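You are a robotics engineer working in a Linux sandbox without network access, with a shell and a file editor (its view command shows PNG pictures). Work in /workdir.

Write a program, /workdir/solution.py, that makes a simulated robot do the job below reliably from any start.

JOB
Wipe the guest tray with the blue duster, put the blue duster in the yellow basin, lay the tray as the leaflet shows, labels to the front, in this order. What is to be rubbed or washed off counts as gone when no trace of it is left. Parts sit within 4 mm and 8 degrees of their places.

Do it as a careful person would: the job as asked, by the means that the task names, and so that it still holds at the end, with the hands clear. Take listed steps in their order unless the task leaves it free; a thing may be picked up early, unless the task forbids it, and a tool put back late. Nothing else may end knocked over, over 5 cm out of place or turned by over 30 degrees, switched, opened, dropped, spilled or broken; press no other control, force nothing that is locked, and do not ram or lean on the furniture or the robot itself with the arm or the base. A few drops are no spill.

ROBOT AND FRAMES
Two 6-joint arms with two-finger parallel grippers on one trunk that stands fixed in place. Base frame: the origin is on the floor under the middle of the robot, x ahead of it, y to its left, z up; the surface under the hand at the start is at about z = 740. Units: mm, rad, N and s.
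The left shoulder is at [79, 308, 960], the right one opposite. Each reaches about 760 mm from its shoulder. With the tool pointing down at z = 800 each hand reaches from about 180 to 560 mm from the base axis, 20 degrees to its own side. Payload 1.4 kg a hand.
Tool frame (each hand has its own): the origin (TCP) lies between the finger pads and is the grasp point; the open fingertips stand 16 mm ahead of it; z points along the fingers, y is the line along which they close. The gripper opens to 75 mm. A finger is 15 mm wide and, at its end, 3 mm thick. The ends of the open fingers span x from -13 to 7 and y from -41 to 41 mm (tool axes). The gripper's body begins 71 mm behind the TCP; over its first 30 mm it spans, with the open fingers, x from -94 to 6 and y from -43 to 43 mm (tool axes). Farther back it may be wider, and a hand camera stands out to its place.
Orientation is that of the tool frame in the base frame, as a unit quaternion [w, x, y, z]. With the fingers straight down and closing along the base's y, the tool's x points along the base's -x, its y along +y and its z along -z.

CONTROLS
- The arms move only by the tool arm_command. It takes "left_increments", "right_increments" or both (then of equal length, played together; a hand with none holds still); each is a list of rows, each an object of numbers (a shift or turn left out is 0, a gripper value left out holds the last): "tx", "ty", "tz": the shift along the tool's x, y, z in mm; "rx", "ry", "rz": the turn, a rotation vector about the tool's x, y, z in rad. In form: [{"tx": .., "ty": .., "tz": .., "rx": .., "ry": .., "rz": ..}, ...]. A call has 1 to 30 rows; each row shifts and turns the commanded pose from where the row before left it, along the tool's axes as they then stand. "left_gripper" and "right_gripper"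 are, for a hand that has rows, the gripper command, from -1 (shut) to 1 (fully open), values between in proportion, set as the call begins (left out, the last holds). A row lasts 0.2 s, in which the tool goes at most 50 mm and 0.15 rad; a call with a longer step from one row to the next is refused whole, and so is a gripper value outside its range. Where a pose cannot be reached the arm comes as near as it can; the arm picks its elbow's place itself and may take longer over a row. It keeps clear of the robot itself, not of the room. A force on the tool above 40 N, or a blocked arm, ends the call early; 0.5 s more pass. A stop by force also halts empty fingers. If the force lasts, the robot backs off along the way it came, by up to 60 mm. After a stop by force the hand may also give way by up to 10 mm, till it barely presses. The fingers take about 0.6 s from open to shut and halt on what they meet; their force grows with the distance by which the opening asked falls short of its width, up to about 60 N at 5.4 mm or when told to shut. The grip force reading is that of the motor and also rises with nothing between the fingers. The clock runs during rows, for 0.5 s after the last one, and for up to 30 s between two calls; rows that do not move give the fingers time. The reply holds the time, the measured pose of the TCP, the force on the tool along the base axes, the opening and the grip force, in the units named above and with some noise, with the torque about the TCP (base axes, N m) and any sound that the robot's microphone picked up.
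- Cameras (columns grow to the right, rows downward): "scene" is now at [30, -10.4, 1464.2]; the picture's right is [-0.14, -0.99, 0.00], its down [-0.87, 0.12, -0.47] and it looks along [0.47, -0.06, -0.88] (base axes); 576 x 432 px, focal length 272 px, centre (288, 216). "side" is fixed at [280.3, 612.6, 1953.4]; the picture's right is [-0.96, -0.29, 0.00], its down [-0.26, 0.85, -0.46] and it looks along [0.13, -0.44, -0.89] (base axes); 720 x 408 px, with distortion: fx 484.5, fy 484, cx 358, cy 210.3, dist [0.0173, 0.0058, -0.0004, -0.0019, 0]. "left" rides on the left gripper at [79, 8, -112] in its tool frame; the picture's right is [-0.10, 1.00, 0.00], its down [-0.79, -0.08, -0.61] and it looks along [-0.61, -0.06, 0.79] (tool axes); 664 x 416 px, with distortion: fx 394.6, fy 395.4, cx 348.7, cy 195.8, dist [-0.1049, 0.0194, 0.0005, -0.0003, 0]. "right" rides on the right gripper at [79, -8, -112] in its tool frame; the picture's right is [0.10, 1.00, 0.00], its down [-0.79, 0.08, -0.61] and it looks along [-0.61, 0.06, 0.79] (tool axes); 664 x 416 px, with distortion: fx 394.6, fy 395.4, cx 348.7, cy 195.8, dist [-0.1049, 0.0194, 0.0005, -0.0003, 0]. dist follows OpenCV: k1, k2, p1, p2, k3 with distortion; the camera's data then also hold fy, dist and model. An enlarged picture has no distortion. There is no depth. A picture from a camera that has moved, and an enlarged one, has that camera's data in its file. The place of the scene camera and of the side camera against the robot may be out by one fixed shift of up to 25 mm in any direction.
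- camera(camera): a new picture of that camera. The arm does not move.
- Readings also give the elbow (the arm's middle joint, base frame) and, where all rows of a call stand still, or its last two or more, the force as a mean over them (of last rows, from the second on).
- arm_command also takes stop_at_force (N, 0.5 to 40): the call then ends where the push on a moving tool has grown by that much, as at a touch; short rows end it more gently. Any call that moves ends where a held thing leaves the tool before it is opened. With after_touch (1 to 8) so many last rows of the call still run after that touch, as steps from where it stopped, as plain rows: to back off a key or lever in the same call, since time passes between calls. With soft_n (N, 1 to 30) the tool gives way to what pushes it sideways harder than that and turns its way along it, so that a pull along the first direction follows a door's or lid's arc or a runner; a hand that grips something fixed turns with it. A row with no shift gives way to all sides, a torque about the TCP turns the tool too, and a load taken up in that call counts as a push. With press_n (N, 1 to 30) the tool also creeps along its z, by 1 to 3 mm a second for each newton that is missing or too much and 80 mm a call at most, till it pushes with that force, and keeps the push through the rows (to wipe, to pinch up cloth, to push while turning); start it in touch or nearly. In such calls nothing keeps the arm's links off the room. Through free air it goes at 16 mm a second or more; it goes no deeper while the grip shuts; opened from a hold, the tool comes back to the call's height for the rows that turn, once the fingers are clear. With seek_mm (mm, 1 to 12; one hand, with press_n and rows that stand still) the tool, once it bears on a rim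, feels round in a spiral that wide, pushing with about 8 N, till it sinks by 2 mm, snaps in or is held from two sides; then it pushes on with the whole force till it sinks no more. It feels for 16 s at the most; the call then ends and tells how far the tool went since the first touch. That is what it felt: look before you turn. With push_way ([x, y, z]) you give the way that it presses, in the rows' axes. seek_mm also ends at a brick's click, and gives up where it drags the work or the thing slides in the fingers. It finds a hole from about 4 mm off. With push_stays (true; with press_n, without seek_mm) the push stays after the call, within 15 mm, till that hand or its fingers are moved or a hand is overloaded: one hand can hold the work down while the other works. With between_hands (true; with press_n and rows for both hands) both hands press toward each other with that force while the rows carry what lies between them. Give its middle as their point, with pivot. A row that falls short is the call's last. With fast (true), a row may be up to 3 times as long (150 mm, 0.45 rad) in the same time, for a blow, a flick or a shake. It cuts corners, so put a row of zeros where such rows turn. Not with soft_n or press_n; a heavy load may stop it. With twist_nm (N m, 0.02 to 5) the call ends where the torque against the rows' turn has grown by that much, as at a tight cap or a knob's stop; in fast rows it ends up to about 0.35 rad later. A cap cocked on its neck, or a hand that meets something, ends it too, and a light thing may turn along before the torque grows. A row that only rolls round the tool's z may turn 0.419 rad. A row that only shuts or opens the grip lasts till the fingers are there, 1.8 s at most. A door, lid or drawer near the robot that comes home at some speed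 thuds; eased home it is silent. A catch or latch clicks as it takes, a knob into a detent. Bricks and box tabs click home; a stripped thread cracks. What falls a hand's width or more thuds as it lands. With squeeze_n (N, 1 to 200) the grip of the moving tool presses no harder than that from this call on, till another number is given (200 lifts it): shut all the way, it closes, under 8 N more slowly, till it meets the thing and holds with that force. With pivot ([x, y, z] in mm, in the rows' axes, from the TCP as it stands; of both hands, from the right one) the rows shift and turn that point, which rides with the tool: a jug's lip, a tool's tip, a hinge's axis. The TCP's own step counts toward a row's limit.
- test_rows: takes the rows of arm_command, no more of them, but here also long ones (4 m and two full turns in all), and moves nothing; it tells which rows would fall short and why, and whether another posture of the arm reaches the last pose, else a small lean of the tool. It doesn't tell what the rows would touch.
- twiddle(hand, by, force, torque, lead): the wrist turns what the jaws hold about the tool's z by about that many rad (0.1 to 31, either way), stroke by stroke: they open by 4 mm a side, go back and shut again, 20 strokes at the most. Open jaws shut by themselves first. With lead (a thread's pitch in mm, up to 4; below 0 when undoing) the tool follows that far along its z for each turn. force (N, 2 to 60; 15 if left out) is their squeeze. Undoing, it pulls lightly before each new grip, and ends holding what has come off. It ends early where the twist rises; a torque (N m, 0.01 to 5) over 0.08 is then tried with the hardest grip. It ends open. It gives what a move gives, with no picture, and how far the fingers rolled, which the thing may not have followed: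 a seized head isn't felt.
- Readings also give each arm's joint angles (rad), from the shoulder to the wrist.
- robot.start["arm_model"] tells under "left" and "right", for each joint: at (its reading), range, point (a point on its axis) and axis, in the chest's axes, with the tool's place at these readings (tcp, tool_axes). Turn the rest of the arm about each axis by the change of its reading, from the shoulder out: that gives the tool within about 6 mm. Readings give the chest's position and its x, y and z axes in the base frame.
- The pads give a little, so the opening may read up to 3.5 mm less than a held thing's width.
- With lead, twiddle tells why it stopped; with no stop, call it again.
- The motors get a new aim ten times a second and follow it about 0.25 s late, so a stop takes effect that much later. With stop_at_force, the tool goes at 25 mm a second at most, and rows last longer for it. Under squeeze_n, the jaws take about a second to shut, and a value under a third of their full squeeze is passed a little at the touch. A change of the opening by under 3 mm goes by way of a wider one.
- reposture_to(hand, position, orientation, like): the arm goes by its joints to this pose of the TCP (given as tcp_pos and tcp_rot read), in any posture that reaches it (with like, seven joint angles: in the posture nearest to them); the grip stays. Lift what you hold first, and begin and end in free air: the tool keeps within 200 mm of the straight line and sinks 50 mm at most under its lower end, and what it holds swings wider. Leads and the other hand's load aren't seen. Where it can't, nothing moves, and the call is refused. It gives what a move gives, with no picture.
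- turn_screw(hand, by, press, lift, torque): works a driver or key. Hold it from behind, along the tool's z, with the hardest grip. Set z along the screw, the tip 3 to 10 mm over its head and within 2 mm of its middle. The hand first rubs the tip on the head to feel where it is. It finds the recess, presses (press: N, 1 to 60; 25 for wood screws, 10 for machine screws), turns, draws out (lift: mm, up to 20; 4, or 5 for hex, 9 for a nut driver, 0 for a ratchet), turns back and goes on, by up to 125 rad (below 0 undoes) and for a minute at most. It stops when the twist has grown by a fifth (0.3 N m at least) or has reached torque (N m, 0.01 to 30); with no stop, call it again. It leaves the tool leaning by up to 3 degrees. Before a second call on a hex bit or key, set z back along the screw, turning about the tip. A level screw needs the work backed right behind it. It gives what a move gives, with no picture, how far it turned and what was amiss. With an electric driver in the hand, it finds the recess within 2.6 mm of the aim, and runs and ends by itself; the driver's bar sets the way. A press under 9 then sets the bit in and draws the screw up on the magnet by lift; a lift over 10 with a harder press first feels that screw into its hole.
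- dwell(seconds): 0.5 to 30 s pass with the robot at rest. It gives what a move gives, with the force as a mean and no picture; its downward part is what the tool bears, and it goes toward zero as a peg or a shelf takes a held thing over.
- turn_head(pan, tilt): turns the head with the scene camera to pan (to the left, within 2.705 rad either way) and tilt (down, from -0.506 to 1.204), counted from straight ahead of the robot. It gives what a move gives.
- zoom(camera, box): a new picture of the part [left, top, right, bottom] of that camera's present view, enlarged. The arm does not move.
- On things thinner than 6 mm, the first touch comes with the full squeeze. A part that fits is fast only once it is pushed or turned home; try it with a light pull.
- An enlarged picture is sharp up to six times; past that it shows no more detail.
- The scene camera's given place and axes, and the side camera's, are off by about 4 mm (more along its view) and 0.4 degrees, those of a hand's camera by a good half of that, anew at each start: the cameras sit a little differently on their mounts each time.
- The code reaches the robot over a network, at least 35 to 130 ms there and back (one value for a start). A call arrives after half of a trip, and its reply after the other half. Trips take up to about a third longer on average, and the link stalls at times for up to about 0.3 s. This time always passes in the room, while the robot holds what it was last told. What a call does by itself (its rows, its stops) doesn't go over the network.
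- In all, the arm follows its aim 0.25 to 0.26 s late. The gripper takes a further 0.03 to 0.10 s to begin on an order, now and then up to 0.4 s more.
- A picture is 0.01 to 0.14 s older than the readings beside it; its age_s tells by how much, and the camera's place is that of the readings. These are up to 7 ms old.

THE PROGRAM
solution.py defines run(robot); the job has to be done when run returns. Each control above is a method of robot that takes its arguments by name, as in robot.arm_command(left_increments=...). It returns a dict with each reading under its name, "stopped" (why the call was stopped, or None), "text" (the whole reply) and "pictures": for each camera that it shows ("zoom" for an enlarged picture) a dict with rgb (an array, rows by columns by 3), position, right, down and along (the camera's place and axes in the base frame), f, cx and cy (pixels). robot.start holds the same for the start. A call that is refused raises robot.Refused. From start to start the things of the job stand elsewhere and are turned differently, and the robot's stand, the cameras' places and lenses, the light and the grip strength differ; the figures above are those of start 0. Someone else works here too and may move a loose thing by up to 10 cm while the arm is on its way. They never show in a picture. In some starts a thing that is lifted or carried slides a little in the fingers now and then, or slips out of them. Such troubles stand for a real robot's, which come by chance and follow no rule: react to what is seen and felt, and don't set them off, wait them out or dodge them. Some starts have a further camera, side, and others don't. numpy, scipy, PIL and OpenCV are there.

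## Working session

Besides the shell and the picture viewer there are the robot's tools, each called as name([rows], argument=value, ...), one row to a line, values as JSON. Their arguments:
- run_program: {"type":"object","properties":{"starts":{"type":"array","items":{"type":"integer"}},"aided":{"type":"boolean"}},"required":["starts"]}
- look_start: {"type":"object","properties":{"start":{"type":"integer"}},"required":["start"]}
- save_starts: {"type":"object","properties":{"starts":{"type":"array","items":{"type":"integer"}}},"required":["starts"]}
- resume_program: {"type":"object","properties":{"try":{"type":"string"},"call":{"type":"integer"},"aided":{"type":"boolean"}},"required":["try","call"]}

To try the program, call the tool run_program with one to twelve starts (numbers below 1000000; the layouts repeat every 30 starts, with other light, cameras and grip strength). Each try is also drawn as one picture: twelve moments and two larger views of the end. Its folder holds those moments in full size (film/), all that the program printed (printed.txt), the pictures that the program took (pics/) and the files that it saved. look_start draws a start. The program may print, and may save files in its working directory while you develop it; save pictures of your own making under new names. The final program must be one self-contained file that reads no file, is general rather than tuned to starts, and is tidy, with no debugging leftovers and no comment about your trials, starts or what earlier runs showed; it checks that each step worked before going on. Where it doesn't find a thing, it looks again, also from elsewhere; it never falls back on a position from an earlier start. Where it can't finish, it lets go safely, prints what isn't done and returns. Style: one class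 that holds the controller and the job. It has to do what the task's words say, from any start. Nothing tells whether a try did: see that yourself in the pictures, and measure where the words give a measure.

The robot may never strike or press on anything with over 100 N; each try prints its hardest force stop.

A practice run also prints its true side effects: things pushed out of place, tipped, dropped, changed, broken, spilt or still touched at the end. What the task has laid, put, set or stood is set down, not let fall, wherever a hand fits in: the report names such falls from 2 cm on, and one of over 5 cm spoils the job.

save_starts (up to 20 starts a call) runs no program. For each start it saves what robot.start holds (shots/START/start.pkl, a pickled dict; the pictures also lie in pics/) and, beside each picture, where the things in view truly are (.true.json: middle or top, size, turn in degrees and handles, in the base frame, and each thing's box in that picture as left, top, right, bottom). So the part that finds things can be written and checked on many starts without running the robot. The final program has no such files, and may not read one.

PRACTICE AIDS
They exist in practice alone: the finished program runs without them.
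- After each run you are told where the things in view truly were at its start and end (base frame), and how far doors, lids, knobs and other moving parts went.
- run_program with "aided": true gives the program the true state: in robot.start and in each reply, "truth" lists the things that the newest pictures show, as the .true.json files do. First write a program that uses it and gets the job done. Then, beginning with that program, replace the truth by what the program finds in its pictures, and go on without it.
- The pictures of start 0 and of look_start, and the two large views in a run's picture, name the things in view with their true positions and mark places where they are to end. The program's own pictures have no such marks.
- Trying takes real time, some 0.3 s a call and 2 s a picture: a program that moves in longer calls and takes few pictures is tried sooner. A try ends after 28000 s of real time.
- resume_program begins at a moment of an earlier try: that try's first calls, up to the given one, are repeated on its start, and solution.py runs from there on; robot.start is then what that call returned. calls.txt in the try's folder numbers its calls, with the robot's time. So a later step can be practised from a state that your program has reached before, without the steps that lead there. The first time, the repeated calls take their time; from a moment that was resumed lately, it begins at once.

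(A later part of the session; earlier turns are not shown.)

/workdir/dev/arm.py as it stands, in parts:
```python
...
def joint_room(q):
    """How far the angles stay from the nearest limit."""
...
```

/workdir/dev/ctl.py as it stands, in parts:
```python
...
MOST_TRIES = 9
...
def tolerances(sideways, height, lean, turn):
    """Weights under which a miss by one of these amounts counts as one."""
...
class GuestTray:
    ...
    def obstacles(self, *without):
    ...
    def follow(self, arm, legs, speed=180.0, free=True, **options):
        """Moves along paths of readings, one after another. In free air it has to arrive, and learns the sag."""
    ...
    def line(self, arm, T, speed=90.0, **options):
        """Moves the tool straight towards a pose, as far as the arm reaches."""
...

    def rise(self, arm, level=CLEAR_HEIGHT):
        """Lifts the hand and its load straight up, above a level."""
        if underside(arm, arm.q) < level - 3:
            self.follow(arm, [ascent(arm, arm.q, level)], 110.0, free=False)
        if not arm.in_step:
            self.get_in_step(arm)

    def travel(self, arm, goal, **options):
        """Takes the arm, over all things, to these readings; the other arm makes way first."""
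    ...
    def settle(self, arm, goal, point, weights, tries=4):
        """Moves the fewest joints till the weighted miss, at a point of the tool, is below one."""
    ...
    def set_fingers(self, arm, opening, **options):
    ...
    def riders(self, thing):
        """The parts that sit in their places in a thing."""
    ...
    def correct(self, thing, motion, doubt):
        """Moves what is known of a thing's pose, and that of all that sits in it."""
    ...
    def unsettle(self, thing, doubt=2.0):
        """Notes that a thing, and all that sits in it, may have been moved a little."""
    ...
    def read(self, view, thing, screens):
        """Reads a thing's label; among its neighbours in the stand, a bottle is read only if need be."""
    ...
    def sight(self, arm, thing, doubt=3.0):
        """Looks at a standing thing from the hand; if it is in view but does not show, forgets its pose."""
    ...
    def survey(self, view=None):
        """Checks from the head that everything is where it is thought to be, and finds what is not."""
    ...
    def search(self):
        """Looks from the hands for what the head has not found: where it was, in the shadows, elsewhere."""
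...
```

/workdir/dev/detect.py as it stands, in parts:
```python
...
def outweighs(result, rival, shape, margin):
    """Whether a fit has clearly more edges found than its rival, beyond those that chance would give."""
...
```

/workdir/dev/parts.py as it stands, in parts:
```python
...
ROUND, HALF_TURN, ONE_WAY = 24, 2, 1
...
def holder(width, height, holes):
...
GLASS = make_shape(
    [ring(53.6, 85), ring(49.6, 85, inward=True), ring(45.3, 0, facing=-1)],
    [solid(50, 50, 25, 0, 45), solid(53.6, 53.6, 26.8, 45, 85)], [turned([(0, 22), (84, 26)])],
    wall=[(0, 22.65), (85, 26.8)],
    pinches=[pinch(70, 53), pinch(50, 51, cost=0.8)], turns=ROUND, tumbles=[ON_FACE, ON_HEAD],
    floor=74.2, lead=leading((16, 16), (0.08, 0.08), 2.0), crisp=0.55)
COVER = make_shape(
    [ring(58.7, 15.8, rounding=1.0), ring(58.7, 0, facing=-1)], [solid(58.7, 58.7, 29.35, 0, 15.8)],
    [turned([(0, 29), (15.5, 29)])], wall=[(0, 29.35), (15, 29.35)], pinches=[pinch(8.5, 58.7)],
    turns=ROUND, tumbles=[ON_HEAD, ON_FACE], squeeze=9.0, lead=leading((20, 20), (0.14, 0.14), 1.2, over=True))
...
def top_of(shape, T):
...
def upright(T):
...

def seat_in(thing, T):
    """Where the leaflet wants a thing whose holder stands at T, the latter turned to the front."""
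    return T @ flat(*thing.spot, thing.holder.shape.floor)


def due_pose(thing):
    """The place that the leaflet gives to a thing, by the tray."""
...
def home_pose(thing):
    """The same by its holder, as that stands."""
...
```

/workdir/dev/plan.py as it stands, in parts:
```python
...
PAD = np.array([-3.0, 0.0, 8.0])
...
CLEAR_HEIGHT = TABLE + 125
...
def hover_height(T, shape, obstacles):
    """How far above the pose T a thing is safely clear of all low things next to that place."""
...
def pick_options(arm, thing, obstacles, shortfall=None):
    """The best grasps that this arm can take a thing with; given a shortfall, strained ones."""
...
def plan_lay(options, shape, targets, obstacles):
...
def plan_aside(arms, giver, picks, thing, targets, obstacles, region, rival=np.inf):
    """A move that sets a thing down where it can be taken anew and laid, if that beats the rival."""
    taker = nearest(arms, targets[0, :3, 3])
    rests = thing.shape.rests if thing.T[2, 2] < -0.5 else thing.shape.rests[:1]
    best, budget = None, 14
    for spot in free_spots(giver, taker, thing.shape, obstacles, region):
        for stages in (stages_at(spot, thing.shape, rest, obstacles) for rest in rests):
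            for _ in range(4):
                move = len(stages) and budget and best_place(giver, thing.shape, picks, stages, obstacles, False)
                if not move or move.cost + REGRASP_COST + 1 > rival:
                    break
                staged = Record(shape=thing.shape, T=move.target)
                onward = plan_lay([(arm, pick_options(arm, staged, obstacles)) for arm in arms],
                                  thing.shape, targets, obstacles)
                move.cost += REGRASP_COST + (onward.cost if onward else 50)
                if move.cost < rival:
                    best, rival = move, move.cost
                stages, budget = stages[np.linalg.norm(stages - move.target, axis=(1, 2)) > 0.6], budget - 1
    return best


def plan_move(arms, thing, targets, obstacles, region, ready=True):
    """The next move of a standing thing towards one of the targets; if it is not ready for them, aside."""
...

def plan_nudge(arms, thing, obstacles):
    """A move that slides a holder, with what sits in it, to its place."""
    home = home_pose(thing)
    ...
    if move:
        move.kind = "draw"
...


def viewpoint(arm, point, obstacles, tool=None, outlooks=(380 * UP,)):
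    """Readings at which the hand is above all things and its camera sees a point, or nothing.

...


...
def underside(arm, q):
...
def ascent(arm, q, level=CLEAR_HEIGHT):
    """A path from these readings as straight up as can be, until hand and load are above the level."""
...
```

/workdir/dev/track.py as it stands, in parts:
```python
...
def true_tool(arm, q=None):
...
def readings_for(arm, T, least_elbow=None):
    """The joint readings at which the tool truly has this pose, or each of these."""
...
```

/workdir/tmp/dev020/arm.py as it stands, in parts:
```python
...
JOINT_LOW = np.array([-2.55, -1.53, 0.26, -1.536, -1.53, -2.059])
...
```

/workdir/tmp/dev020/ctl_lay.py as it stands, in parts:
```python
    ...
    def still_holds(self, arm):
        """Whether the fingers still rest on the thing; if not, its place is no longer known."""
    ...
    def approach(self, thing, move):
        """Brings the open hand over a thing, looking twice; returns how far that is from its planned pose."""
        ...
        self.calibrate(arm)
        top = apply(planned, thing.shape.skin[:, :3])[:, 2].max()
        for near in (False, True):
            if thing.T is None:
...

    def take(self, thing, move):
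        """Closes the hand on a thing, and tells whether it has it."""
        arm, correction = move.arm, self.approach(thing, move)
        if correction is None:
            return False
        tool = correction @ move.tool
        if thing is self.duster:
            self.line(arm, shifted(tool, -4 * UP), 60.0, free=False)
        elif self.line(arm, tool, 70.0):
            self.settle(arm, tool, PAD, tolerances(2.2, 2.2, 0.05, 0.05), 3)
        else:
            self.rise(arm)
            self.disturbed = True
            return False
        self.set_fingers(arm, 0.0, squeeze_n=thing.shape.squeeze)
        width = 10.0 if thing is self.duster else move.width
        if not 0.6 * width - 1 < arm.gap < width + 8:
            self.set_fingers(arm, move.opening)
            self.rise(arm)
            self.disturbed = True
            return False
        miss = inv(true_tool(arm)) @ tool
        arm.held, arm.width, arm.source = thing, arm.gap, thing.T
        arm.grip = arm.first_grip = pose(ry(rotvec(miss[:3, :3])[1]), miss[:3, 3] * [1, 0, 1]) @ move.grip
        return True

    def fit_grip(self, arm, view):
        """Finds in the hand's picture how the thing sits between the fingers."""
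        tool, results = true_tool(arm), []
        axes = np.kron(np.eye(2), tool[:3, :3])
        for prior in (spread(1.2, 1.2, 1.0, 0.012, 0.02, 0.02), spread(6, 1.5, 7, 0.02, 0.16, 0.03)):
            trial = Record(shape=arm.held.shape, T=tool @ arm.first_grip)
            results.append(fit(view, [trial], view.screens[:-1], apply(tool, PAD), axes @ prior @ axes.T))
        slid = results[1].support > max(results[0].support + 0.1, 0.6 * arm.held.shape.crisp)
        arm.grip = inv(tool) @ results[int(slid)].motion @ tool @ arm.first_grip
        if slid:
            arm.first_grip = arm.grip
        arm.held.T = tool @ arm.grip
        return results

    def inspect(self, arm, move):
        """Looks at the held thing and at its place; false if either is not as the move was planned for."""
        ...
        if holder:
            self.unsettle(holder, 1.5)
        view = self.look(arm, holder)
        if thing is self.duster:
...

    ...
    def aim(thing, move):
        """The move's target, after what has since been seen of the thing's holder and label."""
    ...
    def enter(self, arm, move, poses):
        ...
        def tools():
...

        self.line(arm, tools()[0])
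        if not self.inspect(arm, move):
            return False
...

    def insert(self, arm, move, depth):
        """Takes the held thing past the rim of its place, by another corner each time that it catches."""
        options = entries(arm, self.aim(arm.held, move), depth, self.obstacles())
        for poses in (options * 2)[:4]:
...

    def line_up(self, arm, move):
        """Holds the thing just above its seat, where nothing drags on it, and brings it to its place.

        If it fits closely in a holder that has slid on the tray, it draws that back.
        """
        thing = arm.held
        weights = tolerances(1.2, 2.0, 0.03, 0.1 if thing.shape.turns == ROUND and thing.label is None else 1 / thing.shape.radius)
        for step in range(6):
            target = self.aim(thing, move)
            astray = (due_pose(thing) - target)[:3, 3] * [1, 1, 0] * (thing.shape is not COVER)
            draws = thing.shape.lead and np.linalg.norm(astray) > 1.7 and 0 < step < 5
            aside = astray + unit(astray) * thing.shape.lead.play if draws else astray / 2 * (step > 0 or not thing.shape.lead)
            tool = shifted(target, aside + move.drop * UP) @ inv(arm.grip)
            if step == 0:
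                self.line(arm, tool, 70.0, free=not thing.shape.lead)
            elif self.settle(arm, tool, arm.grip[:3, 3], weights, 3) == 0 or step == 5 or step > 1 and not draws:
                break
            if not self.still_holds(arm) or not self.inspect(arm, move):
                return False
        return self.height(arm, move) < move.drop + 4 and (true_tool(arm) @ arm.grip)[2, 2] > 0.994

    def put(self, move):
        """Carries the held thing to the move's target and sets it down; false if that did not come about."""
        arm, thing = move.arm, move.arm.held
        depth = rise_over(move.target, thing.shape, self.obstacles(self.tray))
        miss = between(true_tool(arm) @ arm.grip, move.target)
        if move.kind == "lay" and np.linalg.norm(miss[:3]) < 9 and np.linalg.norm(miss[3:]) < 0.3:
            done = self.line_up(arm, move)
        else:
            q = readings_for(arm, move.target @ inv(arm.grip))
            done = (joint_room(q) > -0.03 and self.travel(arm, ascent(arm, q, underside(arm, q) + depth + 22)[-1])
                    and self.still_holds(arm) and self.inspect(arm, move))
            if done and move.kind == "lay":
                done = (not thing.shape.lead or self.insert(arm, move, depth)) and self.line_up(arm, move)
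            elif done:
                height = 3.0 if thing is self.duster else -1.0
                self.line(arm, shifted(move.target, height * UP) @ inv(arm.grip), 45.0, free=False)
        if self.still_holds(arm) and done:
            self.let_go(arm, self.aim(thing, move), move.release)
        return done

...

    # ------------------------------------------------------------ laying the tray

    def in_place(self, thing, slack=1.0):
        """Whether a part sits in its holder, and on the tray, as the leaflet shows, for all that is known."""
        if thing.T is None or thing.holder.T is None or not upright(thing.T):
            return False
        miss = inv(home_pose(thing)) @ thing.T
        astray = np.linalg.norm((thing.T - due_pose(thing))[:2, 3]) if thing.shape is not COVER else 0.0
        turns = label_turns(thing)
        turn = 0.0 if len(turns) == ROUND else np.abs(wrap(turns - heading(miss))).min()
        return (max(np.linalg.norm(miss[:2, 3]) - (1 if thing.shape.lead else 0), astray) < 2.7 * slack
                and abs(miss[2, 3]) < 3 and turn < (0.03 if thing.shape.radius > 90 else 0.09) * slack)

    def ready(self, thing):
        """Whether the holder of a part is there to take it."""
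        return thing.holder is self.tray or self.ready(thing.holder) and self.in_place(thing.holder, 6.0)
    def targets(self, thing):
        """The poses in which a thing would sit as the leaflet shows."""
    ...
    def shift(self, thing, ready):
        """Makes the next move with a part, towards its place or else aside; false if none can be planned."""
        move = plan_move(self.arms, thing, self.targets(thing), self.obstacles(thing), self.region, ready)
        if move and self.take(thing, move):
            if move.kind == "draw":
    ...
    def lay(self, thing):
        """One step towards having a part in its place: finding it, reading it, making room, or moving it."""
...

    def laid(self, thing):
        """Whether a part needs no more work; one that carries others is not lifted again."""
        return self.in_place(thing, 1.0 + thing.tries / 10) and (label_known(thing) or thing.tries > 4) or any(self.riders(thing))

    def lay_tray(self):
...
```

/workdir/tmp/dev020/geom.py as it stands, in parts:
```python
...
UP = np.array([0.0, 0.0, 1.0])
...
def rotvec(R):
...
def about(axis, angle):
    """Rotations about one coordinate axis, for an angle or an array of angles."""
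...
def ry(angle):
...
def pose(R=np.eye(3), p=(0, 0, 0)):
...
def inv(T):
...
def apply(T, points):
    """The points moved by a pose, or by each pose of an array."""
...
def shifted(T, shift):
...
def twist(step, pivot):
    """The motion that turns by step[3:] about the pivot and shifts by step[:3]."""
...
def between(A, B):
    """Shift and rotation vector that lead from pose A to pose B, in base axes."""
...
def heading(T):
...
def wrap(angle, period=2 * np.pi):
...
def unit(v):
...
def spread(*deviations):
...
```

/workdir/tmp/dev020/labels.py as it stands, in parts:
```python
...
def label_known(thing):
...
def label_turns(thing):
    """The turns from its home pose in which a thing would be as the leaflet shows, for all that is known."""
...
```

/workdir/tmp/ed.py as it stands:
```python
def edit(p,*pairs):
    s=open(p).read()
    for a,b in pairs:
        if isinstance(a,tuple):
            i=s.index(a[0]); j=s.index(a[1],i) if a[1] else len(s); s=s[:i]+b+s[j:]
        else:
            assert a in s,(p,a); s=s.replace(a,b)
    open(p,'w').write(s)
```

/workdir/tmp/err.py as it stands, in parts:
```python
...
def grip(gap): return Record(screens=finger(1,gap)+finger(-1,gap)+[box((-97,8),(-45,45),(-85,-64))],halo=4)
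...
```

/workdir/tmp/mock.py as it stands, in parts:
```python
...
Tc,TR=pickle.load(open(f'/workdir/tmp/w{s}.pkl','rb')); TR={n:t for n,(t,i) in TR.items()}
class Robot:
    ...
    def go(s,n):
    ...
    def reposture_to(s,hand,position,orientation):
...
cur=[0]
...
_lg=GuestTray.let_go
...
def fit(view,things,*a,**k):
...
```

```bash
cd /workdir; awk '/^lay\( back cover/{f=1} f{print} /LAID back cover/{if(f) exit}' runs/020_start1/trace.txt | cut -c1-230 | sed 's/arm //; s/ F \[/ F[/' | head -90
```

```text
lay( back cover )
take( back cover <lay right cost 0.8 w59 op75/75 tilt10 to [438.  14. 822.]> )
  #799 1313.6 right_i=27 tcp [ 517. -235.  894.] lag [-19.  18.   9. -22.   5.  -7.] F[-4.6, 0.3, -0.3] gap 72.4 
  look v179_right_back_cover <sup 0.77 n222 [ 0.4 -0.1  2.5] [-0. -4. -0.]>  back cover:1.13[-0.6  0.2] front cover:1.16[-2.2  0.3] 
  #801 1315.7 right_g=1.0 right_i=7 tcp [ 518. -263.  790.] lag [-27.  33.   1.  -9. -15. -21.] F[0.2, 0.1, 0.4] gap 75.1 
  look v180_right_back_cover <sup 0.81 n128 [ 0.2 -0.4 -0.1] [ 0. -1. -0.]>  back cover:1.12[ 0.2 -0.4] 
  #803 1317.0 right_i=3 tcp [ 518. -267.  769.] lag [-24.  31.  -3.  -4.  -6. -13.] F[0.5, 0.0, 0.5] gap 75.1 
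  #804 1318.0 right_i=2 tcp [ 517. -268.  768.] lag [-23.  30.  -5.  -1.  -6. -10.] F[0.2, -0.8, 0.1] gap 75.1 
  #805 1318.9 right_i=2 tcp [ 516. -268.  766.] lag [-20.  28.  -4.  -2.   7.  -4.] F[-1.3, 0.6, -0.3] gap 75.1 
  #806 1319.9 right_i=2 tcp [ 515. -267.  764.] lag [-18.  24.  -3.  -3.   3. -15.] F[-1.9, 0.3, -0.2] gap 75.1 
 settle -> 3
  #807 1321.9 squeeze=9.0 right_g=-1.0 right_i=2 tcp [ 515. -267.  764.] lag [-17.  23.  -2.  -3.   2. -13.] F[-1.6, 0.4, 0.7] gap 58.9 
 take -> True
put( <lay right cost 0.2 w59 op59/75 tilt9 to [438.  14. 822.]> )
  #808 1328.5 right_i=30 tcp [ 471. -113.  897.] lag [  280.     1.   136.  -129.   101. -1064.] F[0.9, 0.3, 0.8] gap 58.9 
  #809 1332.0 right_i=15 tcp [449.  12. 880.] lag [-14. -14.  70. -50.  -1. -13.] F[-1.2, -1.7, -0.7] gap 58.9 
  look v181_right_back_cover <sup 0.73 n740 [-0.2  0.2  0.1] [-0. -2.  2.]>  back glass:1.31[0.6 0.4] 
 fit_grip -> [<sup 0.77 n56 [-0.3  0.3 -0.3] [-5. -9.  0.]> <sup 0.76 n56 [-0.2  0.3 -0.2] [ -9. -14.   0.]>]
enter( right <lay right cost 0.2 w59 op59/75 tilt9 to [438.  14. 822.]>  )
  #811 1334.6 right_i=9 tcp [440.  13. 865.] lag [-16. -32.  35. -24.  -0.   3.] F[1.3, 1.2, -0.4] gap 58.9 
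  look v182_right_back_cover <sup 0.78 n667 [-0.3  0.4  0.2] [ 1. -1.  0.]>  back glass:1.04[-0.2 -0.1] 
 fit_grip -> [<sup 0.66 n56 [-0.1  0.3 -0.5] [-4. -8. -1.]> <sup 0.66 n56 [-0.2  0.3 -0.7] [-5. -8. -1.]>]
  #813 1335.8 right_i=2 tcp [440.  12. 873.] lag [-13.  -2.  32. -19.   4.  -1.] F[-1.3, -1.0, 0.0] gap 58.9 
  #814 1336.8 right_i=2 tcp [441.  11. 870.] lag [-27.  -9.  37. -25. -22. -13.] F[-1.3, -0.4, 0.4] gap 58.9 
  #815 1337.8 right_i=2 tcp [442.  10. 871.] lag [-19.  -3.  34. -19.   0.  -3.] F[-1.1, -1.3, -0.5] gap 58.9 
 settle -> 3
  #816 1342.9 right_i=23 tcp [450.  10. 847.] lag [-24. -12.  48. -31. -20. -13.] F[-1.9, -2.2, -0.8] gap 58.9 
 enter -> True
 insert -> True
  #817 1343.9 right_i=2 tcp [450.   9. 848.] lag [-22. -41.  59. -43. -14.  -8.] F[2.2, 2.7, -1.2] gap 58.9 
  look v183_right_back_cover <sup 0.75 n609 [ 0.8 -0.2  0.4] [ 1. -1. -1.]>  back glass:1.60[0.8 1.5] 
 fit_grip -> [<sup 0.79 n56 [-0.6  0.4 -0.4] [-6. -9.  0.]> <sup 0.80 n56 [-0.6  0.4 -0.5] [-10. -11.   1.]>]
  #819 1345.1 right_i=2 tcp [453.  11. 854.] lag [-20.  -6.  44. -28. -13.  -5.] F[0.5, 0.4, 0.2] gap 58.9 
  #820 1346.1 right_i=2 tcp [452.  11. 853.] lag [-18.  -6.  44. -25.  -6. -15.] F[-0.6, -1.1, 0.3] gap 58.9 
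  #821 1347.0 right_i=2 tcp [451.  10. 846.] lag [-19.  -8.  46. -22. -10.  -1.] F[-0.2, 0.0, 0.0] gap 58.9 
 settle -> 3
  look v184_right_back_cover <sup 0.77 n586 [ 0.4 -0.2 -0. ] [ 1. -1. -0.]>  back glass:1.52[0.2 0.4] 
 fit_grip -> [<sup 0.79 n56 [-0.5  0.4 -0.4] [-6. -9.  0.]> <sup 0.79 n56 [-0.5  0.4 -0.3] [-11. -13.   1.]>]
  #823 1348.4 right_i=3 tcp [452.  12. 854.] lag [-20. -33.  59. -40. -16.  -3.] F[-0.7, -0.1, -0.5] gap 58.9 
  #824 1350.0 right_i=5 tcp [452.  13. 851.] lag [-19. -45.  62. -42.  -2. -19.] F[0.1, 2.1, -0.7] gap 58.9 
  #825 1351.0 right_i=2 tcp [451.  13. 858.] lag [-19. -14.  52. -30. -18.  -3.] F[-1.6, -0.6, -0.5] gap 58.9 
 settle -> 3
 line_up -> False
 put -> False
put( <lay right cost 0.2 w59 op59/75 tilt8 to [440.  16. 822.]> )
  #826 1352.8 right_i=6 tcp [454.  10. 878.] lag [-21.  -8.  47. -32.   1. -12.] F[1.6, 0.3, 0.6] gap 58.9 
  look v185_right_back_cover <sup 0.70 n730 [-0.1  0.3 -0.4] [ 1. -1. -0.]>  back coaster:0.43[0. 0.] back glass:1.33[3.  2.6] 
 fit_grip -> [<sup 0.80 n56 [-0.2  0.3 -0.2] [-5. -9. -0.]> <sup 0.80 n56 [-0.2  0.3 -0.1] [ -9. -14.   0.]>]
enter( right <lay right cost 0.2 w59 op59/75 tilt8 to [440.  16. 822.]>  )
  #828 1355.2 right_i=8 tcp [446.  16. 868.] lag [-11. -37.  49. -34.   8.   1.] F[1.8, 2.4, 0.1] gap 58.9 
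  look v186_right_back_cover <sup 0.75 n645 [-0.3  0.   0.2] [1. 1. 1.]>  back coaster:0.28[0. 0.] back glass:1.21[0.3 0. ] 
 fit_grip -> [<sup 0.62 n56 [-0.2  0.3 -0.5] [-5. -9. -1.]> <sup 0.62 n56 [-0.3  0.4 -0.6] [ -6. -10.  -1.]>]
  #830 1356.4 right_i=2 tcp [445.  14. 871.] lag [-16. -15.  35. -21.  -7.  -6.] F[-1.2, -1.4, 0.5] gap 58.9 
  #831 1357.3 right_i=2 tcp [445.  15. 869.] lag [-19.  -3.  37. -21.  -7.  -6.] F[-1.2, -1.0, -0.6] gap 58.9 
  #832 1358.3 right_i=2 tcp [447.  13. 869.] lag [-22. -16.  30. -19. -17. -13.] F[-1.8, -1.1, -1.3] gap 58.9 
 settle -> 3
  #833 1363.5 right_i=23 tcp [458.  16. 858.] lag [-24.  11.  30. -13. -33. -12.] F[-1.3, -1.1, 0.5] gap 58.9 
 enter -> True
  #834 1364.6 right_i=2 tcp [462.  20. 874.] lag [-19. -34.  45. -23. -10.  -8.] F[0.8, 1.5, 0.2] gap 58.9 
enter( right <lay right cost 0.2 w59 op59/75 tilt8 to [440.  16. 822.]>  )
  #835 1366.8 right_i=8 tcp [456.   6. 867.] lag [-25. -33.  38. -24. -20. -13.] F[1.6, 1.2, -0.4] gap 58.9 
  look v187_right_back_cover <sup 0.71 n790 [ 0.3 -0.3  0.4] [ 3.  2. -2.]>  back coaster:0.38[0. 0.] back glass:1.43[1.9 1.3] 
 fit_grip -> [<sup 0.72 n53 [-0.2  0.3  0.3] [ 6. 17.  4.]> <sup 0.76 n54 [-0.5  0.6 -0.7] [19. 46. 11.]>]
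  #837 1368.0 right_i=2 tcp [456.   6. 865.] lag [-22.  -7.  38. -19.   0.  -3.] F[-0.1, -0.2, 0.8] gap 58.9 
  #838 1369.0 right_i=2 tcp [457.   7. 868.] lag [-20. -18.  39. -16.  -8. -10.] F[-1.8, -1.1, -0.3] gap 58.9 
  #839 1369.9 right_i=2 tcp [457.   7. 869.] lag [-18. -16.  45. -23.  -8.  -8.] F[2.2, 1.0, 0.3] gap 58.9 
 settle -> 3
  #840 1374.5 right_i=20 tcp [458.  17. 858.] lag [-14.   6.  42. -23.  -7.   1.] F[-1.3, -1.3, 2.3] gap 58.9 
 enter -> True
  #841 1375.4 right_i=2 tcp [462.  22. 876.] lag [-19. -41.  69. -39.  -8. -10.] F[-0.7, 0.0, -0.2] gap 58.9 
enter( right <lay right cost 0.2 w59 op59/75 tilt8 to [440.  16. 822.]>  )
  #842 1377.2 right_i=6 tcp [451.  16. 865.] lag [-14. -44.  53. -34.   1.  -2.] F[1.2, 0.8, 0.5] gap 58.9 
  look v188_right_back_cover <sup 0.78 n606 [-0.3  0.2 -0.2] [-1. -1.  3.]>  back coaster:0.45[0. 0.] back glass:1.19[1.7 0.2] 
 fit_grip -> [<sup 0.58 n55 [-0.2  0.2  0.1] [3. 7. 1.]> <sup 0.61 n41 [ 1.5 -0.6 -1. ] [ 90. 173.  13.]>]
  #844 1378.4 right_i=2 tcp [450.  15. 865.] lag [-17. -21.  33. -20.  -8.  -6.] F[-1.0, -0.1, 0.4] gap 58.9 
  #845 1379.4 right_i=2 tcp [452.  15. 865.] lag [-24. -22.  37. -25. -17. -13.] F[-1.2, -1.4, 0.1] gap 58.9 
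  #846 1380.3 right_i=2 tcp [452.  14. 867.] lag [-26. -21.  42. -22. -23. -18.] F[-0.4, -0.8, -1.4] gap 58.9 
 settle -> 3
  #847 1383.9 right_i=15 tcp [461.  16. 858.] lag [-25.  -2.  52. -28. -39. -19.] F[-1.4, -1.3, 1.8] gap 58.9 
 enter -> True
  #848 1384.9 right_i=2 tcp [464.  20. 870.] lag [-23. -45.  53. -28. -13.  -9.] F[-0.7, -1.1, -0.1] gap 58.9 
enter( right <lay right cost 0.2 w59 op59/75 tilt8 to [440.  16. 822.]>  )
  #849 1386.6 right_i=6 tcp [459.  11. 865.] lag [-27. -45.  58. -37. -23. -15.] F[0.9, 1.5, 0.4] gap 58.9 
  look v189_right_back_cover <sup 0.73 n678 [ 0.3 -0.4  0.1] [ 1.  0. -3.]>  back coaster:0.26[0. 0.] back glass:1.50[0.1 0.2] 
 fit_grip -> [<sup 0.65 n53 [-0.3  0.4  0.4] [ 4. 11.  2.]> <sup 0.75 n53 [-0.2  0.5 -0.5] [24. 56.  8.]>]
  #851 1388.1 right_i=3 tcp [457.  12. 868.] lag [-17. -21.  47. -23.  -1.  -4.] F[-0.8, -0.7, -0.2] gap 58.9 
  #852 1389.0 right_i=2 tcp [458.  11. 868.] lag [-20. -23.  56. -31.   0. -13.] F[1.1, 0.5, 0.1] gap 58.9 
  #853 1390.0 right_i=2 tcp [456.   9. 866.] lag [-19. -22.  51. -29. -10. -11.] F[0.9, -0.5, -0.1] gap 58.9 
 settle -> 3
  #854 1393.6 right_i=15 tcp [456.  15. 850.] lag [-15.  -6.  40. -22.   5.  -3.] F[-0.9, -0.9, 0.1] gap 58.9 
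```

```bash
cd /workdir; cat > tmp/t.py <<'EOF'
exec(open('tmp/ed.py').read())
edit('dev/parts.py',('def seat_in(thing, T):','''def base_of(part):
    """The part on the floor of the tray that is to carry a part, or else the part itself."""
    return base_of(part.holder) if part.holder.holder else part


def seat_in(thing, T):'''))
edit('dev/ctl.py',('    def rise(self, arm, level=CLEAR_HEIGHT):','''    def lower(self, arm, T, speed=90.0, **options):
        """Moves the tool to above a pose, at about its present height, and then straight down to it."""
        q = readings_for(arm, T, JOINT_LOW[2] - 0.03)
        return self.follow(arm, [ascent(arm, q, underside(arm, arm.q) - 12)[::-1]], speed, **options)

    def rise(self, arm, level=CLEAR_HEIGHT):'''))
edit('dev/ctl_lay.py',
('        top = apply(planned, thing.shape.skin[:, :3])[:, 2].max()\n','        top = top_of(thing.shape, planned)\n'),
(('    def take(self, thing, move):','    def inspect(self'),'''    def take(self, thing, move):
        """Closes the hand on a thing, and tells whether it has it."""
        arm, correction = move.arm, self.approach(thing, move)
        if correction is None:
            return False
        tool, width = correction @ move.tool, 10.0 if thing is self.duster else move.width
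        if thing is self.duster:
            self.line(arm, shifted(tool, -4 * UP), 60.0, free=False)
        elif self.lower(arm, tool, 70.0):
            self.settle(arm, tool, PAD, tolerances(2.2, 2.2, 0.05, 0.05), 3)
        if thing is self.duster or np.linalg.norm(apply(true_tool(arm), PAD) - apply(tool, PAD)) < 6:
            self.set_fingers(arm, 0.0, squeeze_n=thing.shape.squeeze)
            if 0.6 * width - 1 < arm.gap < width + 8:
                miss = inv(true_tool(arm)) @ tool
                arm.held, arm.width, arm.source, arm.known_grip = thing, arm.gap, thing.T, None
                arm.grip = pose(ry(rotvec(miss[:3, :3])[1]), miss[:3, 3] * [1, 0, 1]) @ move.grip
                return True
            self.set_fingers(arm, arm.gap + 10)
        self.rise(arm)
        self.disturbed = True
        return False

    def fit_grip(self, arm, view):
        """Finds in the hand's picture how the thing sits between the fingers, and whether it has slid there."""
        tool, shape, fits = true_tool(arm), arm.held.shape, []
        T = tool @ (arm.grip if arm.known_grip is None else arm.known_grip)
        axes = np.kron(np.eye(2), tool[:3, :3])
        for prior in (spread(1.2, 1.2, 1.0, 0.012, 0.02, 0.02), spread(6, 1.5, 7, 0.02, 0.16, 0.03)):
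            fits.append(fit(view, [Record(shape=shape, T=T)], view.screens[:-1], apply(tool, PAD), axes @ prior @ axes.T))
        near, wide = fits
        slid = wide.support > 0.65 * shape.crisp and wide.count > 0.75 * near.count and outweighs(wide, near, shape, 0.08)
        arm.held.T = (wide if slid else near).motion @ T
        arm.grip = inv(tool) @ arm.held.T
        if slid or arm.known_grip is None:
            arm.known_grip = arm.grip
        return fits

'''),
('            self.unsettle(holder, 1.5)\n','            self.unsettle(base_of(thing), 1.5)\n'),
('        self.line(arm, tools()[0])\n','        self.lower(arm, tools()[0])\n'),
('''    def insert(self, arm, move, depth):
        """Takes the held thing past the rim of its place, by another corner each time that it catches."""
''','''    def insert(self, arm, move):
        """Takes the held thing past the rim of its place, by another corner each time that it catches."""
        depth = arm.held.holder.shape.height - arm.held.holder.shape.floor
'''),
(('    def line_up(self, arm, move):','    # ------------------------------------------------------------ laying'),'''    def line_up(self, arm, move):
        """Holds the thing just above its seat, where nothing drags on it, and brings it to its place.

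        If it fits closely in a holder that has slid on the tray, it draws that back. A cover is
        only held still, as its glass would lean rather than slide.
        """
        thing, lead = arm.held, arm.held.shape.lead
        any_turn = thing.shape.turns == ROUND and thing.label is None
        weights = tolerances(1.2, 2.0, 0.03, 0.1 if any_turn else 1 / thing.shape.radius)
        if not lead:
            self.lower(arm, shifted(self.aim(thing, move), move.drop * UP) @ inv(arm.grip), 70.0)
        for step in range(5):
            if not self.still_holds(arm) or not self.inspect(arm, move):
                return False
            if thing.shape is COVER:
                break
            target = self.aim(thing, move)
            astray = (due_pose(thing) - target)[:3, 3] * [1, 1, 0]
            draws = lead and np.linalg.norm(astray) > 1.7 and step < 4
            aside = astray + unit(astray) * lead.play if draws else astray / 2
            tool = shifted(target, aside + move.drop * UP) @ inv(arm.grip)
            if self.settle(arm, tool, arm.grip[:3, 3], weights, 3) == 0 or step > 0 and not draws:
                break
        return self.height(arm, move) < move.drop + 4.5 and (true_tool(arm) @ arm.grip)[2, 2] > 0.994

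    def put(self, move):
        """Carries the held thing to the move's target and sets it down; false if that did not come about."""
        arm, thing = move.arm, move.arm.held
        miss = between(true_tool(arm) @ arm.grip, move.target)
        if move.kind == "lay" and np.linalg.norm(miss[:3]) < 9 and np.linalg.norm(miss[3:]) < 0.3:
            self.line(arm, shifted(true_tool(arm), (move.drop + miss[2]) * UP), 70.0, free=False)
            done = self.line_up(arm, move)
        else:
            q = readings_for(arm, move.target @ inv(arm.grip))
            level = underside(arm, q) + hover_height(move.target, thing.shape, self.obstacles())
            done = (joint_room(q) > -0.03 and self.travel(arm, ascent(arm, q, level)[-1])
                    and self.still_holds(arm) and self.inspect(arm, move))
            if done and move.kind == "lay":
                done = (not thing.shape.lead or self.insert(arm, move)) and self.line_up(arm, move)
            elif done:
                height = 3.0 if thing is self.duster else -1.0
                self.lower(arm, shifted(move.target, height * UP) @ inv(arm.grip), 55.0, free=False)
        if self.still_holds(arm) and done:
            self.let_go(arm, self.aim(thing, move), move.release)
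        return done

    def let_go(self, arm, T, opening):
        """Opens the hand, lifts it off the thing that now stands at about T, and looks whether it does."""
        thing = arm.held
        miss = between(T, true_tool(arm) @ arm.grip) * [1, 1, 0, 0, 0, 1]
        self.set_fingers(arm, opening)
        if arm.width + 4 < arm.gap < arm.opening - 5:
            self.set_fingers(arm, arm.gap - 3)
        arm.held = None
        self.correct(thing, twist(miss * (np.linalg.norm(miss) < 8), T[:3, 3]) @ T @ inv(thing.T), 2.0)
        if thing.holder:
            self.unsettle(base_of(thing))
        self.rise(arm, underside(arm, arm.q) + top_of(thing.shape, T) + 28 - true_tool(arm)[2, 3])
        self.sight(arm, thing, 2.0)

    def give_back(self, arm):
        """Lowers the held thing where it was taken from until it touches, and lets go."""
        for _ in range(3):
            q = readings_for(arm, arm.source @ inv(arm.grip), JOINT_LOW[2])
            level = underside(arm, q) + hover_height(arm.source, arm.held.shape, self.obstacles())
            if self.travel(arm, ascent(arm, q, level)[-1]):
                break
        if self.still_holds(arm):
            self.lower(arm, shifted(arm.source, -UP) @ inv(arm.grip), 30.0, free=False, stop_at_force=6)
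            self.let_go(arm, arm.source, arm.gap + 14)

    def draw(self, thing, move):
        """Slides a thing that the hand has closed on, with all that sits in it, to the move's target."""
        arm, start = move.arm, true_tool(move.arm)
        goal = shifted(move.target @ inv(thing.T) @ start, UP)
        self.line(arm, shifted(start, 0.15 * (goal - start)[:3, 3] + 2 * UP), 30.0, free=False)
        self.line(arm, goal, 50.0, free=False)
        self.settle(arm, goal, arm.grip[:3, 3], tolerances(1.2, 3.0, 0.05, 1 / thing.shape.radius), 3)
        self.let_go(arm, move.target, move.release)

'''),
(('    def in_place(self, thing, slack=1.0):','    def ready('),'''    def in_place(self, thing, slack=1.0):
        """Whether a part sits in its holder, and on the tray, as the leaflet shows, for all that is known."""
        if thing.T is None or thing.holder.T is None or not upright(thing.T):
            return False
        miss = inv(home_pose(thing)) @ thing.T
        askance = np.linalg.norm(miss[:2, 3]) - (1 if thing.shape.lead else 0)
        astray = 0.0 if thing.shape is COVER else np.linalg.norm((thing.T - due_pose(thing))[:2, 3])
        turns = label_turns(thing)
        turn = 0.0 if len(turns) == ROUND else np.abs(wrap(turns - heading(miss))).min()
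        return (max(askance, astray) < 2.7 * slack and abs(miss[2, 3]) < 3
                and turn < (0.03 if thing.shape.radius > 90 else 0.09) * slack)

'''),
('''        move = plan_move(self.arms, thing, self.targets(thing), self.obstacles(thing), self.region, ready)
''','''        targets, obstacles = self.targets(thing), self.obstacles(thing)
        if self.riders(thing) and self.in_place(thing, 10.0):
            move = plan_nudge(self.arms, thing, targets, obstacles)
        else:
            move = plan_move(self.arms, thing, targets, obstacles, self.region, ready)
'''),
(('    def laid(self, thing):','ZZZ') if False else
'''        """Whether a part needs no more work; one that carries others is not lifted again."""
        return self.in_place(thing, 1.0 + thing.tries / 10) and (label_known(thing) or thing.tries > 4) or any(self.riders(thing))
''','''        """Whether a part needs no more work; a glass under its cover moves only with its coaster."""
        return (self.in_place(thing, 1.0 + thing.tries / 20) and (label_known(thing) or thing.tries > 4)
                or thing.shape is GLASS and bool(self.riders(thing)))

    def waiting(self, count):
        """Those of the first parts that can be worked on now; one that has failed often goes last."""
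        parts = [part for part in self.parts[:count] if part.tries < MOST_TRIES and self.ready(part) and not self.laid(part)]
        return sorted(parts, key=lambda part: part.tries // 4)
'''),
('''            for _ in range(4):
                waiting = [part for part in self.parts[:count] if not self.laid(part) and part.tries < MOST_TRIES]
                for part in waiting:
                    while self.ready(part) and not self.laid(part) and part.tries < MOST_TRIES:
                        self.lay(part)
                if waiting:
                    self.survey()
                    self.search()
''','''            while self.waiting(count):
                while parts := self.waiting(count):
                    self.lay(parts[0])
                self.survey()
                self.search()
'''))
edit('dev/plan.py',(('def plan_nudge(','def viewpoint('),'''def plan_nudge(arms, thing, targets, obstacles):
    """A move that slides a holder, with what sits in it, to the target that is nearest to it."""
    target = min(targets, key=lambda T: np.linalg.norm(between(thing.T, T)[3:]))
    move = plan_lay([(arm, pick_options(arm, thing, obstacles)) for arm in arms], thing.shape, target[None], obstacles)
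    if move:
        move.kind = "draw"
    return move


'''))
EOF
python3 tmp/t.py; python3 --version; grep -n "first_grip" dev/*.py; cat tmp/mock.py | head -80; cat tmp/plan.py
```

```text
Python 3.13.15
# control-flow fuzz: perfect kinematics, faked vision with random failures
import sys,os,pickle,random,traceback,time
os.makedirs('/tmp/mock',exist_ok=True); os.chdir('/tmp/mock')
src=open('/workdir/solution.py').read()
src=src[:src.index('# ---- development only')]
s=int(sys.argv[1]); P=float(sys.argv[2]); random.seed(s)
G={}; exec(compile(src,'solution.py','exec'),G); globals().update({k:v for k,v in G.items() if not k.startswith('__')})
start=pickle.load(open(f'/workdir/shots/{s}/start.pkl','rb'))
Tc,TR=pickle.load(open(f'/workdir/tmp/w{s}.pkl','rb')); TR={n:t for n,(t,i) in TR.items()}
class Robot:
    class Refused(Exception): pass
    def __init__(s): s.start=start; s.q={n:read_joints(start,n) for n in SIDES}; s.cmd={n:tool_pose(SIDES[n],s.q[n]) for n in SIDES}; s.gap={n:75. for n in SIDES}; s.t=0
    def reply(s,stopped=None):
        r=dict(stopped=stopped,text='',clock=s.t)
        for n,k in SIDES.items():
            q=s.q[n]; r[n+'_joint angles']=[-k*q[0],q[1],0,q[2],q[3],np.pi/2-k*q[4],-k*q[5]]; r[n+'_tcp_pos']=tool_pose(k,q)[:3,3]; r[n+'_finger_gap']=s.gap[n]
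        return r
    def go(s,n):
        q=solve_joints(SIDES[n],s.cmd[n])
        if np.isfinite(q).all(): s.q[n]=np.clip(s.q[n],q-FRICTION-SAG,q+FRICTION-SAG)
    def arm_command(s,**k):
        for n in SIDES:
            if n+'_gripper' in k:
                s.gap[n]=(k[n+'_gripper']+1)*37.5
                if s.gap[n]==0 and random.random()>P: s.gap[n]=cur[0]
            assert len(k.get(n+'_increments',[]))<=30
            for r in k.get(n+'_increments',[]):
                v=np.array([r[x] for x in ROW_KEYS]); assert np.isfinite(v).all() and np.linalg.norm(v[:3])<=50 and np.linalg.norm(v[3:])<=0.15
                s.cmd[n]=s.cmd[n]@pose(rot(v[3:]),v[:3]); s.go(n); s.t+=0.2
                if random.random()<P/150:
                    if random.random()<0.5: s.gap[n]=0.
                    return s.reply('stop')
        s.t+=0.7; return s.reply()
    def reposture_to(s,hand,position,orientation):
        if random.random()<P: raise s.Refused('no')
        w,x,y,z=orientation; s.cmd[hand]=pose(Rotation.from_quat([x,y,z,w]).as_matrix(),position); s.go(hand); return s.reply()
    def turn_head(s,**k): pass
    def camera(s,camera): return dict(pictures={camera:start['pictures'][camera]})
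    def zoom(s,camera,box): return dict(pictures=dict(zoom={**start['pictures'][camera]}))
cur=[0]
_take=GuestTray.take
def take(self,t,m): cur[0]=10. if t is self.duster else m.width; return _take(self,t,m)
GuestTray.take=take
_lg=GuestTray.let_go
def let_go(self,arm,T,o): TR[arm.held.name]=T; _lg(self,arm,T,o)
GuestTray.let_go=let_go
def fit(view,things,*a,**k):
    bad=random.random()<P/3
    return Record(step=np.zeros(6),information=np.zeros((6,6)),support=0.1 if bad else 0.9,count=300,each=[Record(T=t.T,doubt=1.,count=100,support=0.05 if random.random()<P/40 else 0.9) for t in things],motion=np.eye(4))
def find(view,maps,missing,known,*a):
    for t in missing:
        if random.random()>P and TR.get(t.name) is not None:
            t.T=TR[t.name]
            if t.tries and random.random()<P*2 and t.T[2,3]<741: t.T=flat(*t.T[:2,3],TABLE,random.random()*6)@random.choice(t.shape.rests)
def find_tray(v,m,t): t.T=TR['tray']; v.T=Tc
def find_leaflet(v,t): t.T=TR['leaflet']
TR['duster']=TR['basin']@flat(0,0,4)
def read_label(v,t,s):
    if t.label is not None and random.random()<0.6: t.label=t.label*0; t.label[0,len(t.name)%2 if t.shape is not BOTTLE else 17*len(t.name)%180]=20
G.update(fit=fit,find=find,find_tray=find_tray,find_leaflet=find_leaflet,read_label=read_label,find_duster=lambda v,k:None if random.random()<P else TR['duster'],
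  duster_share=lambda *a:random.random()>P,find_marks=lambda *a:np.zeros((0,3)),colour_maps=lambda *a:1)
GuestTray.overview=lambda self,p=None: make_view(start['pictures']['scene'],self.head.T)
_f=GuestTray.finish
def fin(self): _f(self); print(s,'t',round(self.robot.t),'cpu',round(time.process_time()),''.join(str(p.tries) for p in self.parts),end=' ')
GuestTray.finish=fin
try: G['run'](Robot())
except Exception: print(s,traceback.format_exc()[-900:])
import sys; sys.path.insert(0,'/workdir/tmp')
from load import *
start=pickle.load(open('/workdir/shots/0/start.pkl','rb'))
for s in map(int,sys.argv[1:]):
    T,P=pickle.load(open(f'/workdir/tmp/w{s}.pkl','rb')); W=make_things()
    for n,(t,i) in P.items(): W[n].T=t
    arms=[make_arm(n,start) for n in SIDES]; rng=np.random.default_rng(s)
    known=lambda x=None:[t for t in W.values() if t.T is not None and t is not x]
    region=ConvexHull(np.vstack([apply(t.T,t.shape.skin[:,:3])[:,:2] for t in known()])).equations
    out=[]; t0=time.time()
    for row in LAYOUT:
        t=W[row[0]]
        if t.T is None: t.T=home_pose(t); out.append('?'); continue
        lab=t.shape in (BOTTLE,TALL_CARTON,SHORT_CARTON,SOAP) if 0 else any(t.shape is k for k in (BOTTLE,TALL_CARTON,SHORT_CARTON,SOAP))
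        yaws=np.arange(t.shape.turns)*2*np.pi/t.shape.turns
        if lab: yaws=rng.choice(yaws,1)
        tg=home_pose(t)@pose(rz(yaws)); o=''
        if t.shape is SOAP: tg=np.vstack([shifted(tg,z*UP) for z in (0,3,6)])
        for k in range(4):
            m=plan_move(arms,t,tg,known(t)+[PLATE],region)
            if not m: o+='FAIL[%s %s r%d]'%(t.name,t.T[:2,3].round(),min(radius_from(a,t.T[:3,3]) for a in arms)); t.T=tg[0]; break
            o+='%s%d/%d'%(m.arm.name[0],np.degrees(np.arccos(-m.tool[2,2])),m.cost)+{'lay':'','set aside':'>','draw':'DRAW'}[m.kind]
            if viewpoint(m.arm,m.tool,middle_of(t),m.opening,known()+[PLATE]) is None: o+='NOVIEW%.2f'%m.tool[2,2]
            t.T=m.target
            if m.kind=='lay': break
        out.append(o)
    print(s,'%.0fs'%(time.time()-t0),' '.join(o for o in out if 'A' in o or 'V' in o or int(o.split('/')[-1] if '/' in o else 0)>7))
```

```bash
cd /workdir; cat > tmp/t.py <<'EOF'
exec(open('tmp/ed.py').read())
edit('dev/ctl_lay.py',
('''            self.lower(arm, shifted(arm.source, -UP) @ inv(arm.grip), 30.0, free=False, stop_at_force=6)
''','''            self.lower(arm, shifted(arm.source, 30 * UP) @ inv(arm.grip), free=False)
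            self.lower(arm, shifted(arm.source, -UP) @ inv(arm.grip), 30.0, free=False, stop_at_force=6)
'''))
edit('tmp/mock.py',('def reposture_to(s,hand,position,orientation):','def reposture_to(s,hand,position,orientation,like):'),
("s=int(sys.argv[1]); P=float(sys.argv[2])","s=int(sys.argv[1]); P=float(sys.argv[2]); V=len(sys.argv)>3"),
("def take(self,t,m): cur[0]","LOG=[]\ndef take(self,t,m): LOG.append(f'{t.name}:{m.kind}/{m.arm.name[0]}{m.cost:.0f}') if hasattr(m,'kind') else 0; cur[0]"),
("for p in self.parts),end=' ')","for p in self.parts),*[l for l in LOG if V or 'draw' in l or 6<int(l.split('/')[-1][1:])<50 or int(l.split('/')[-1][1:])>=50],end=' ')"),
("if t.label is not None and random.random()<0.6:","if t.label is not None and random.random()<(0.6 if P else 1):"),
("def let_go(self,arm,T,o): TR[arm.held.name]=T; _lg(self,arm,T,o)","def let_go(self,arm,T,o): TR[arm.held.name]=T; _lg(self,arm,T,o)"))
EOF
python3 tmp/t.py; ./build.sh dev/debug.py; cat tmp/both.sh; time python3 tmp/mock.py 0 0 v
```

```text
2826 solution.py
#!/bin/bash
# usage: both.sh script n...   (splits the starts over two processes)
S=$1; shift; A=(); B=(); i=0
for n in "$@"; do if (( i % 2 == 0 )); then A+=($n); else B+=($n); fi; i=$((i+1)); done
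/workdir/py ../tmp/$S "${A[@]}" > /tmp/o0.txt 2>&1 &
/workdir/py ../tmp/$S "${B[@]}" > /tmp/o1.txt 2>&1; wait
cat /tmp/o0.txt /tmp/o1.txt | sort -n -s -k1,1
0 t 902 cpu 23 21111222111121111 carton rack:set aside/l5 carton rack:lay/r1 bottle stand:lay/l2 soap dish:lay/l6 back coaster:lay/r1 front coaster:lay/r1 vanity kit:set aside/l3 vanity kit:lay/r0 shower cap:set aside/l5 shower cap:lay/r0 dental kit:set aside/l4 dental kit:lay/r1 conditioner:lay/l2 shower gel:lay/l2 shampoo:lay/r2 body lotion:lay/l0 soap:set aside/l6 soap:lay/l2 back glass:lay/r0 front glass:lay/r6 back cover:lay/r1 front cover:lay/r2 Done: tray wiped, duster in the basin, tray laid.
real	0m22.835s
user	0m22.567s
sys	0m0.291s
```

```bash
cd /workdir; time (seq 1 29 | xargs -P2 -I{} sh -c 'OMP_NUM_THREADS=1 python3 tmp/mock.py {} 0 > /tmp/m{}.txt 2>&1'); for i in $(seq 1 29); do sed 's/Done: tray wiped.*/OK/' /tmp/m$i.txt | cut -c1-330; done
```

```text
1 t 773 cpu 10 11111111111111111 front coaster:lay/r7 OK
2 t 730 cpu 18 21111111111121111 carton rack:set aside/l14 back cover:lay/r8 OK
3 t 824 cpu 14 21211111111121111 carton rack:set aside/l7 soap dish:set aside/l12 conditioner:lay/l9 soap:set aside/l7 OK
4 t 758 cpu 13 11111112111121111 soap:set aside/l7 OK
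5 t 801 cpu 18 11111212111121111 OK
6 t 785 cpu 21 11211221111121111 soap dish:set aside/l8 back glass:lay/r7 OK
7 t 765 cpu 13 11111221111121111 front coaster:lay/r8 OK
8 t 750 cpu 10 11111121111111111 OK
9 t 707 cpu 13 11111111111121111 OK
10 t 718 cpu 17 11112211111111111 front coaster:set aside/r13 front glass:lay/r7 OK
11 t 698 cpu 11 11211111111111111 soap dish:set aside/l12 OK
12 t 1159 cpu 12 11111111111111111 OK
13 t 797 cpu 15 11211112111111111 soap dish:set aside/l10 back glass:lay/r7 OK
14 t 704 cpu 12 11111111111121111 front coaster:lay/r10 OK
15 t 713 cpu 9 11111112111111121 dental kit:set aside/l7 back cover:draw/r16 OK
16 t 737 cpu 10 11111111111111111 back coaster:lay/r7 OK
17 t 840 cpu 13 11112121111121111 front coaster:draw/r16 front coaster:lay/r7 soap:set aside/l10 OK
18 t 693 cpu 8 11111111111111111 front glass:lay/r7 OK
19 t 731 cpu 10 11111122111111111 soap dish:lay/l7 back coaster:lay/r9 dental kit:set aside/r7 OK
20 t 705 cpu 10 11111112111111111 back glass:lay/r7 OK
21 t 807 cpu 23 11112111111121111 front coaster:set aside/r15 soap:set aside/l13 OK
22 t 1220 cpu 13 11111121111111111 OK
23 t 669 cpu 9 11111112111111111 front coaster:lay/r8 OK
24 t 768 cpu 12 11111111111121111 soap:set aside/l8 OK
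25 t 742 cpu 10 11111111111111121 soap dish:lay/l8 back cover:draw/r13 OK
26 t 924 cpu 10 11111111111111111 OK
27 t 714 cpu 11 12211111111111111 bottle stand:set aside/l9 soap dish:set aside/l9 OK
28 t 760 cpu 11 11211121111111111 soap dish:set aside/l8 OK
29 t 1145 cpu 12 11111211111111111 OK
real	3m8.673s
user	6m5.190s
sys	0m5.820s
```

```bash
cd /workdir; for s in 15 7 6 14 13 17 16; do echo "=== $s"; python3 tmp/tr.py 020 $s | grep -v "T\[" | grep ":" | cut -c1-150 | awk '{k=$2$3; c[k]++; if(c[k]<=2) print}' | head -12; done
```

```text
=== 15
=== 7
536 CONDITIONER: V OK[0.6 1.4 0 ] due [ 0.8 -1.5] 0.1v094 
755 SOAP: S F(soap dishv127) LYINGv127 V F(soapv128) sxv128 LYINGv131 V F(soapv132) sxv132 
=== 6
1127 BACK GLASS: S OK[0.5 2.7 0 ] due [ 2.3 -0.8] 0.0v185 
=== 14
=== 13
353 FRONT COASTER: S F(front coasterv067) V F(front coasterv068) sxv068 
428 FRONT COASTER: S V F(front coasterv082) sxv082 
1093 BACK GLASS: S OK[-0.2 0.7 0 ] due [1.8 0.1] 0.0v186 S S S S 
=== 17
347 FRONT COASTER: S V F(front coasterv062) sxv062 
426 FRONT COASTER: S V F(front coasterv076) sxv076 
=== 16
1202 BOTTLE STAND: S V OK[2 1.2 0 ] due [ 1.2 -2 ] 0.6v188 
1794 CONDITIONER: S F(bottle standv264) V
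```

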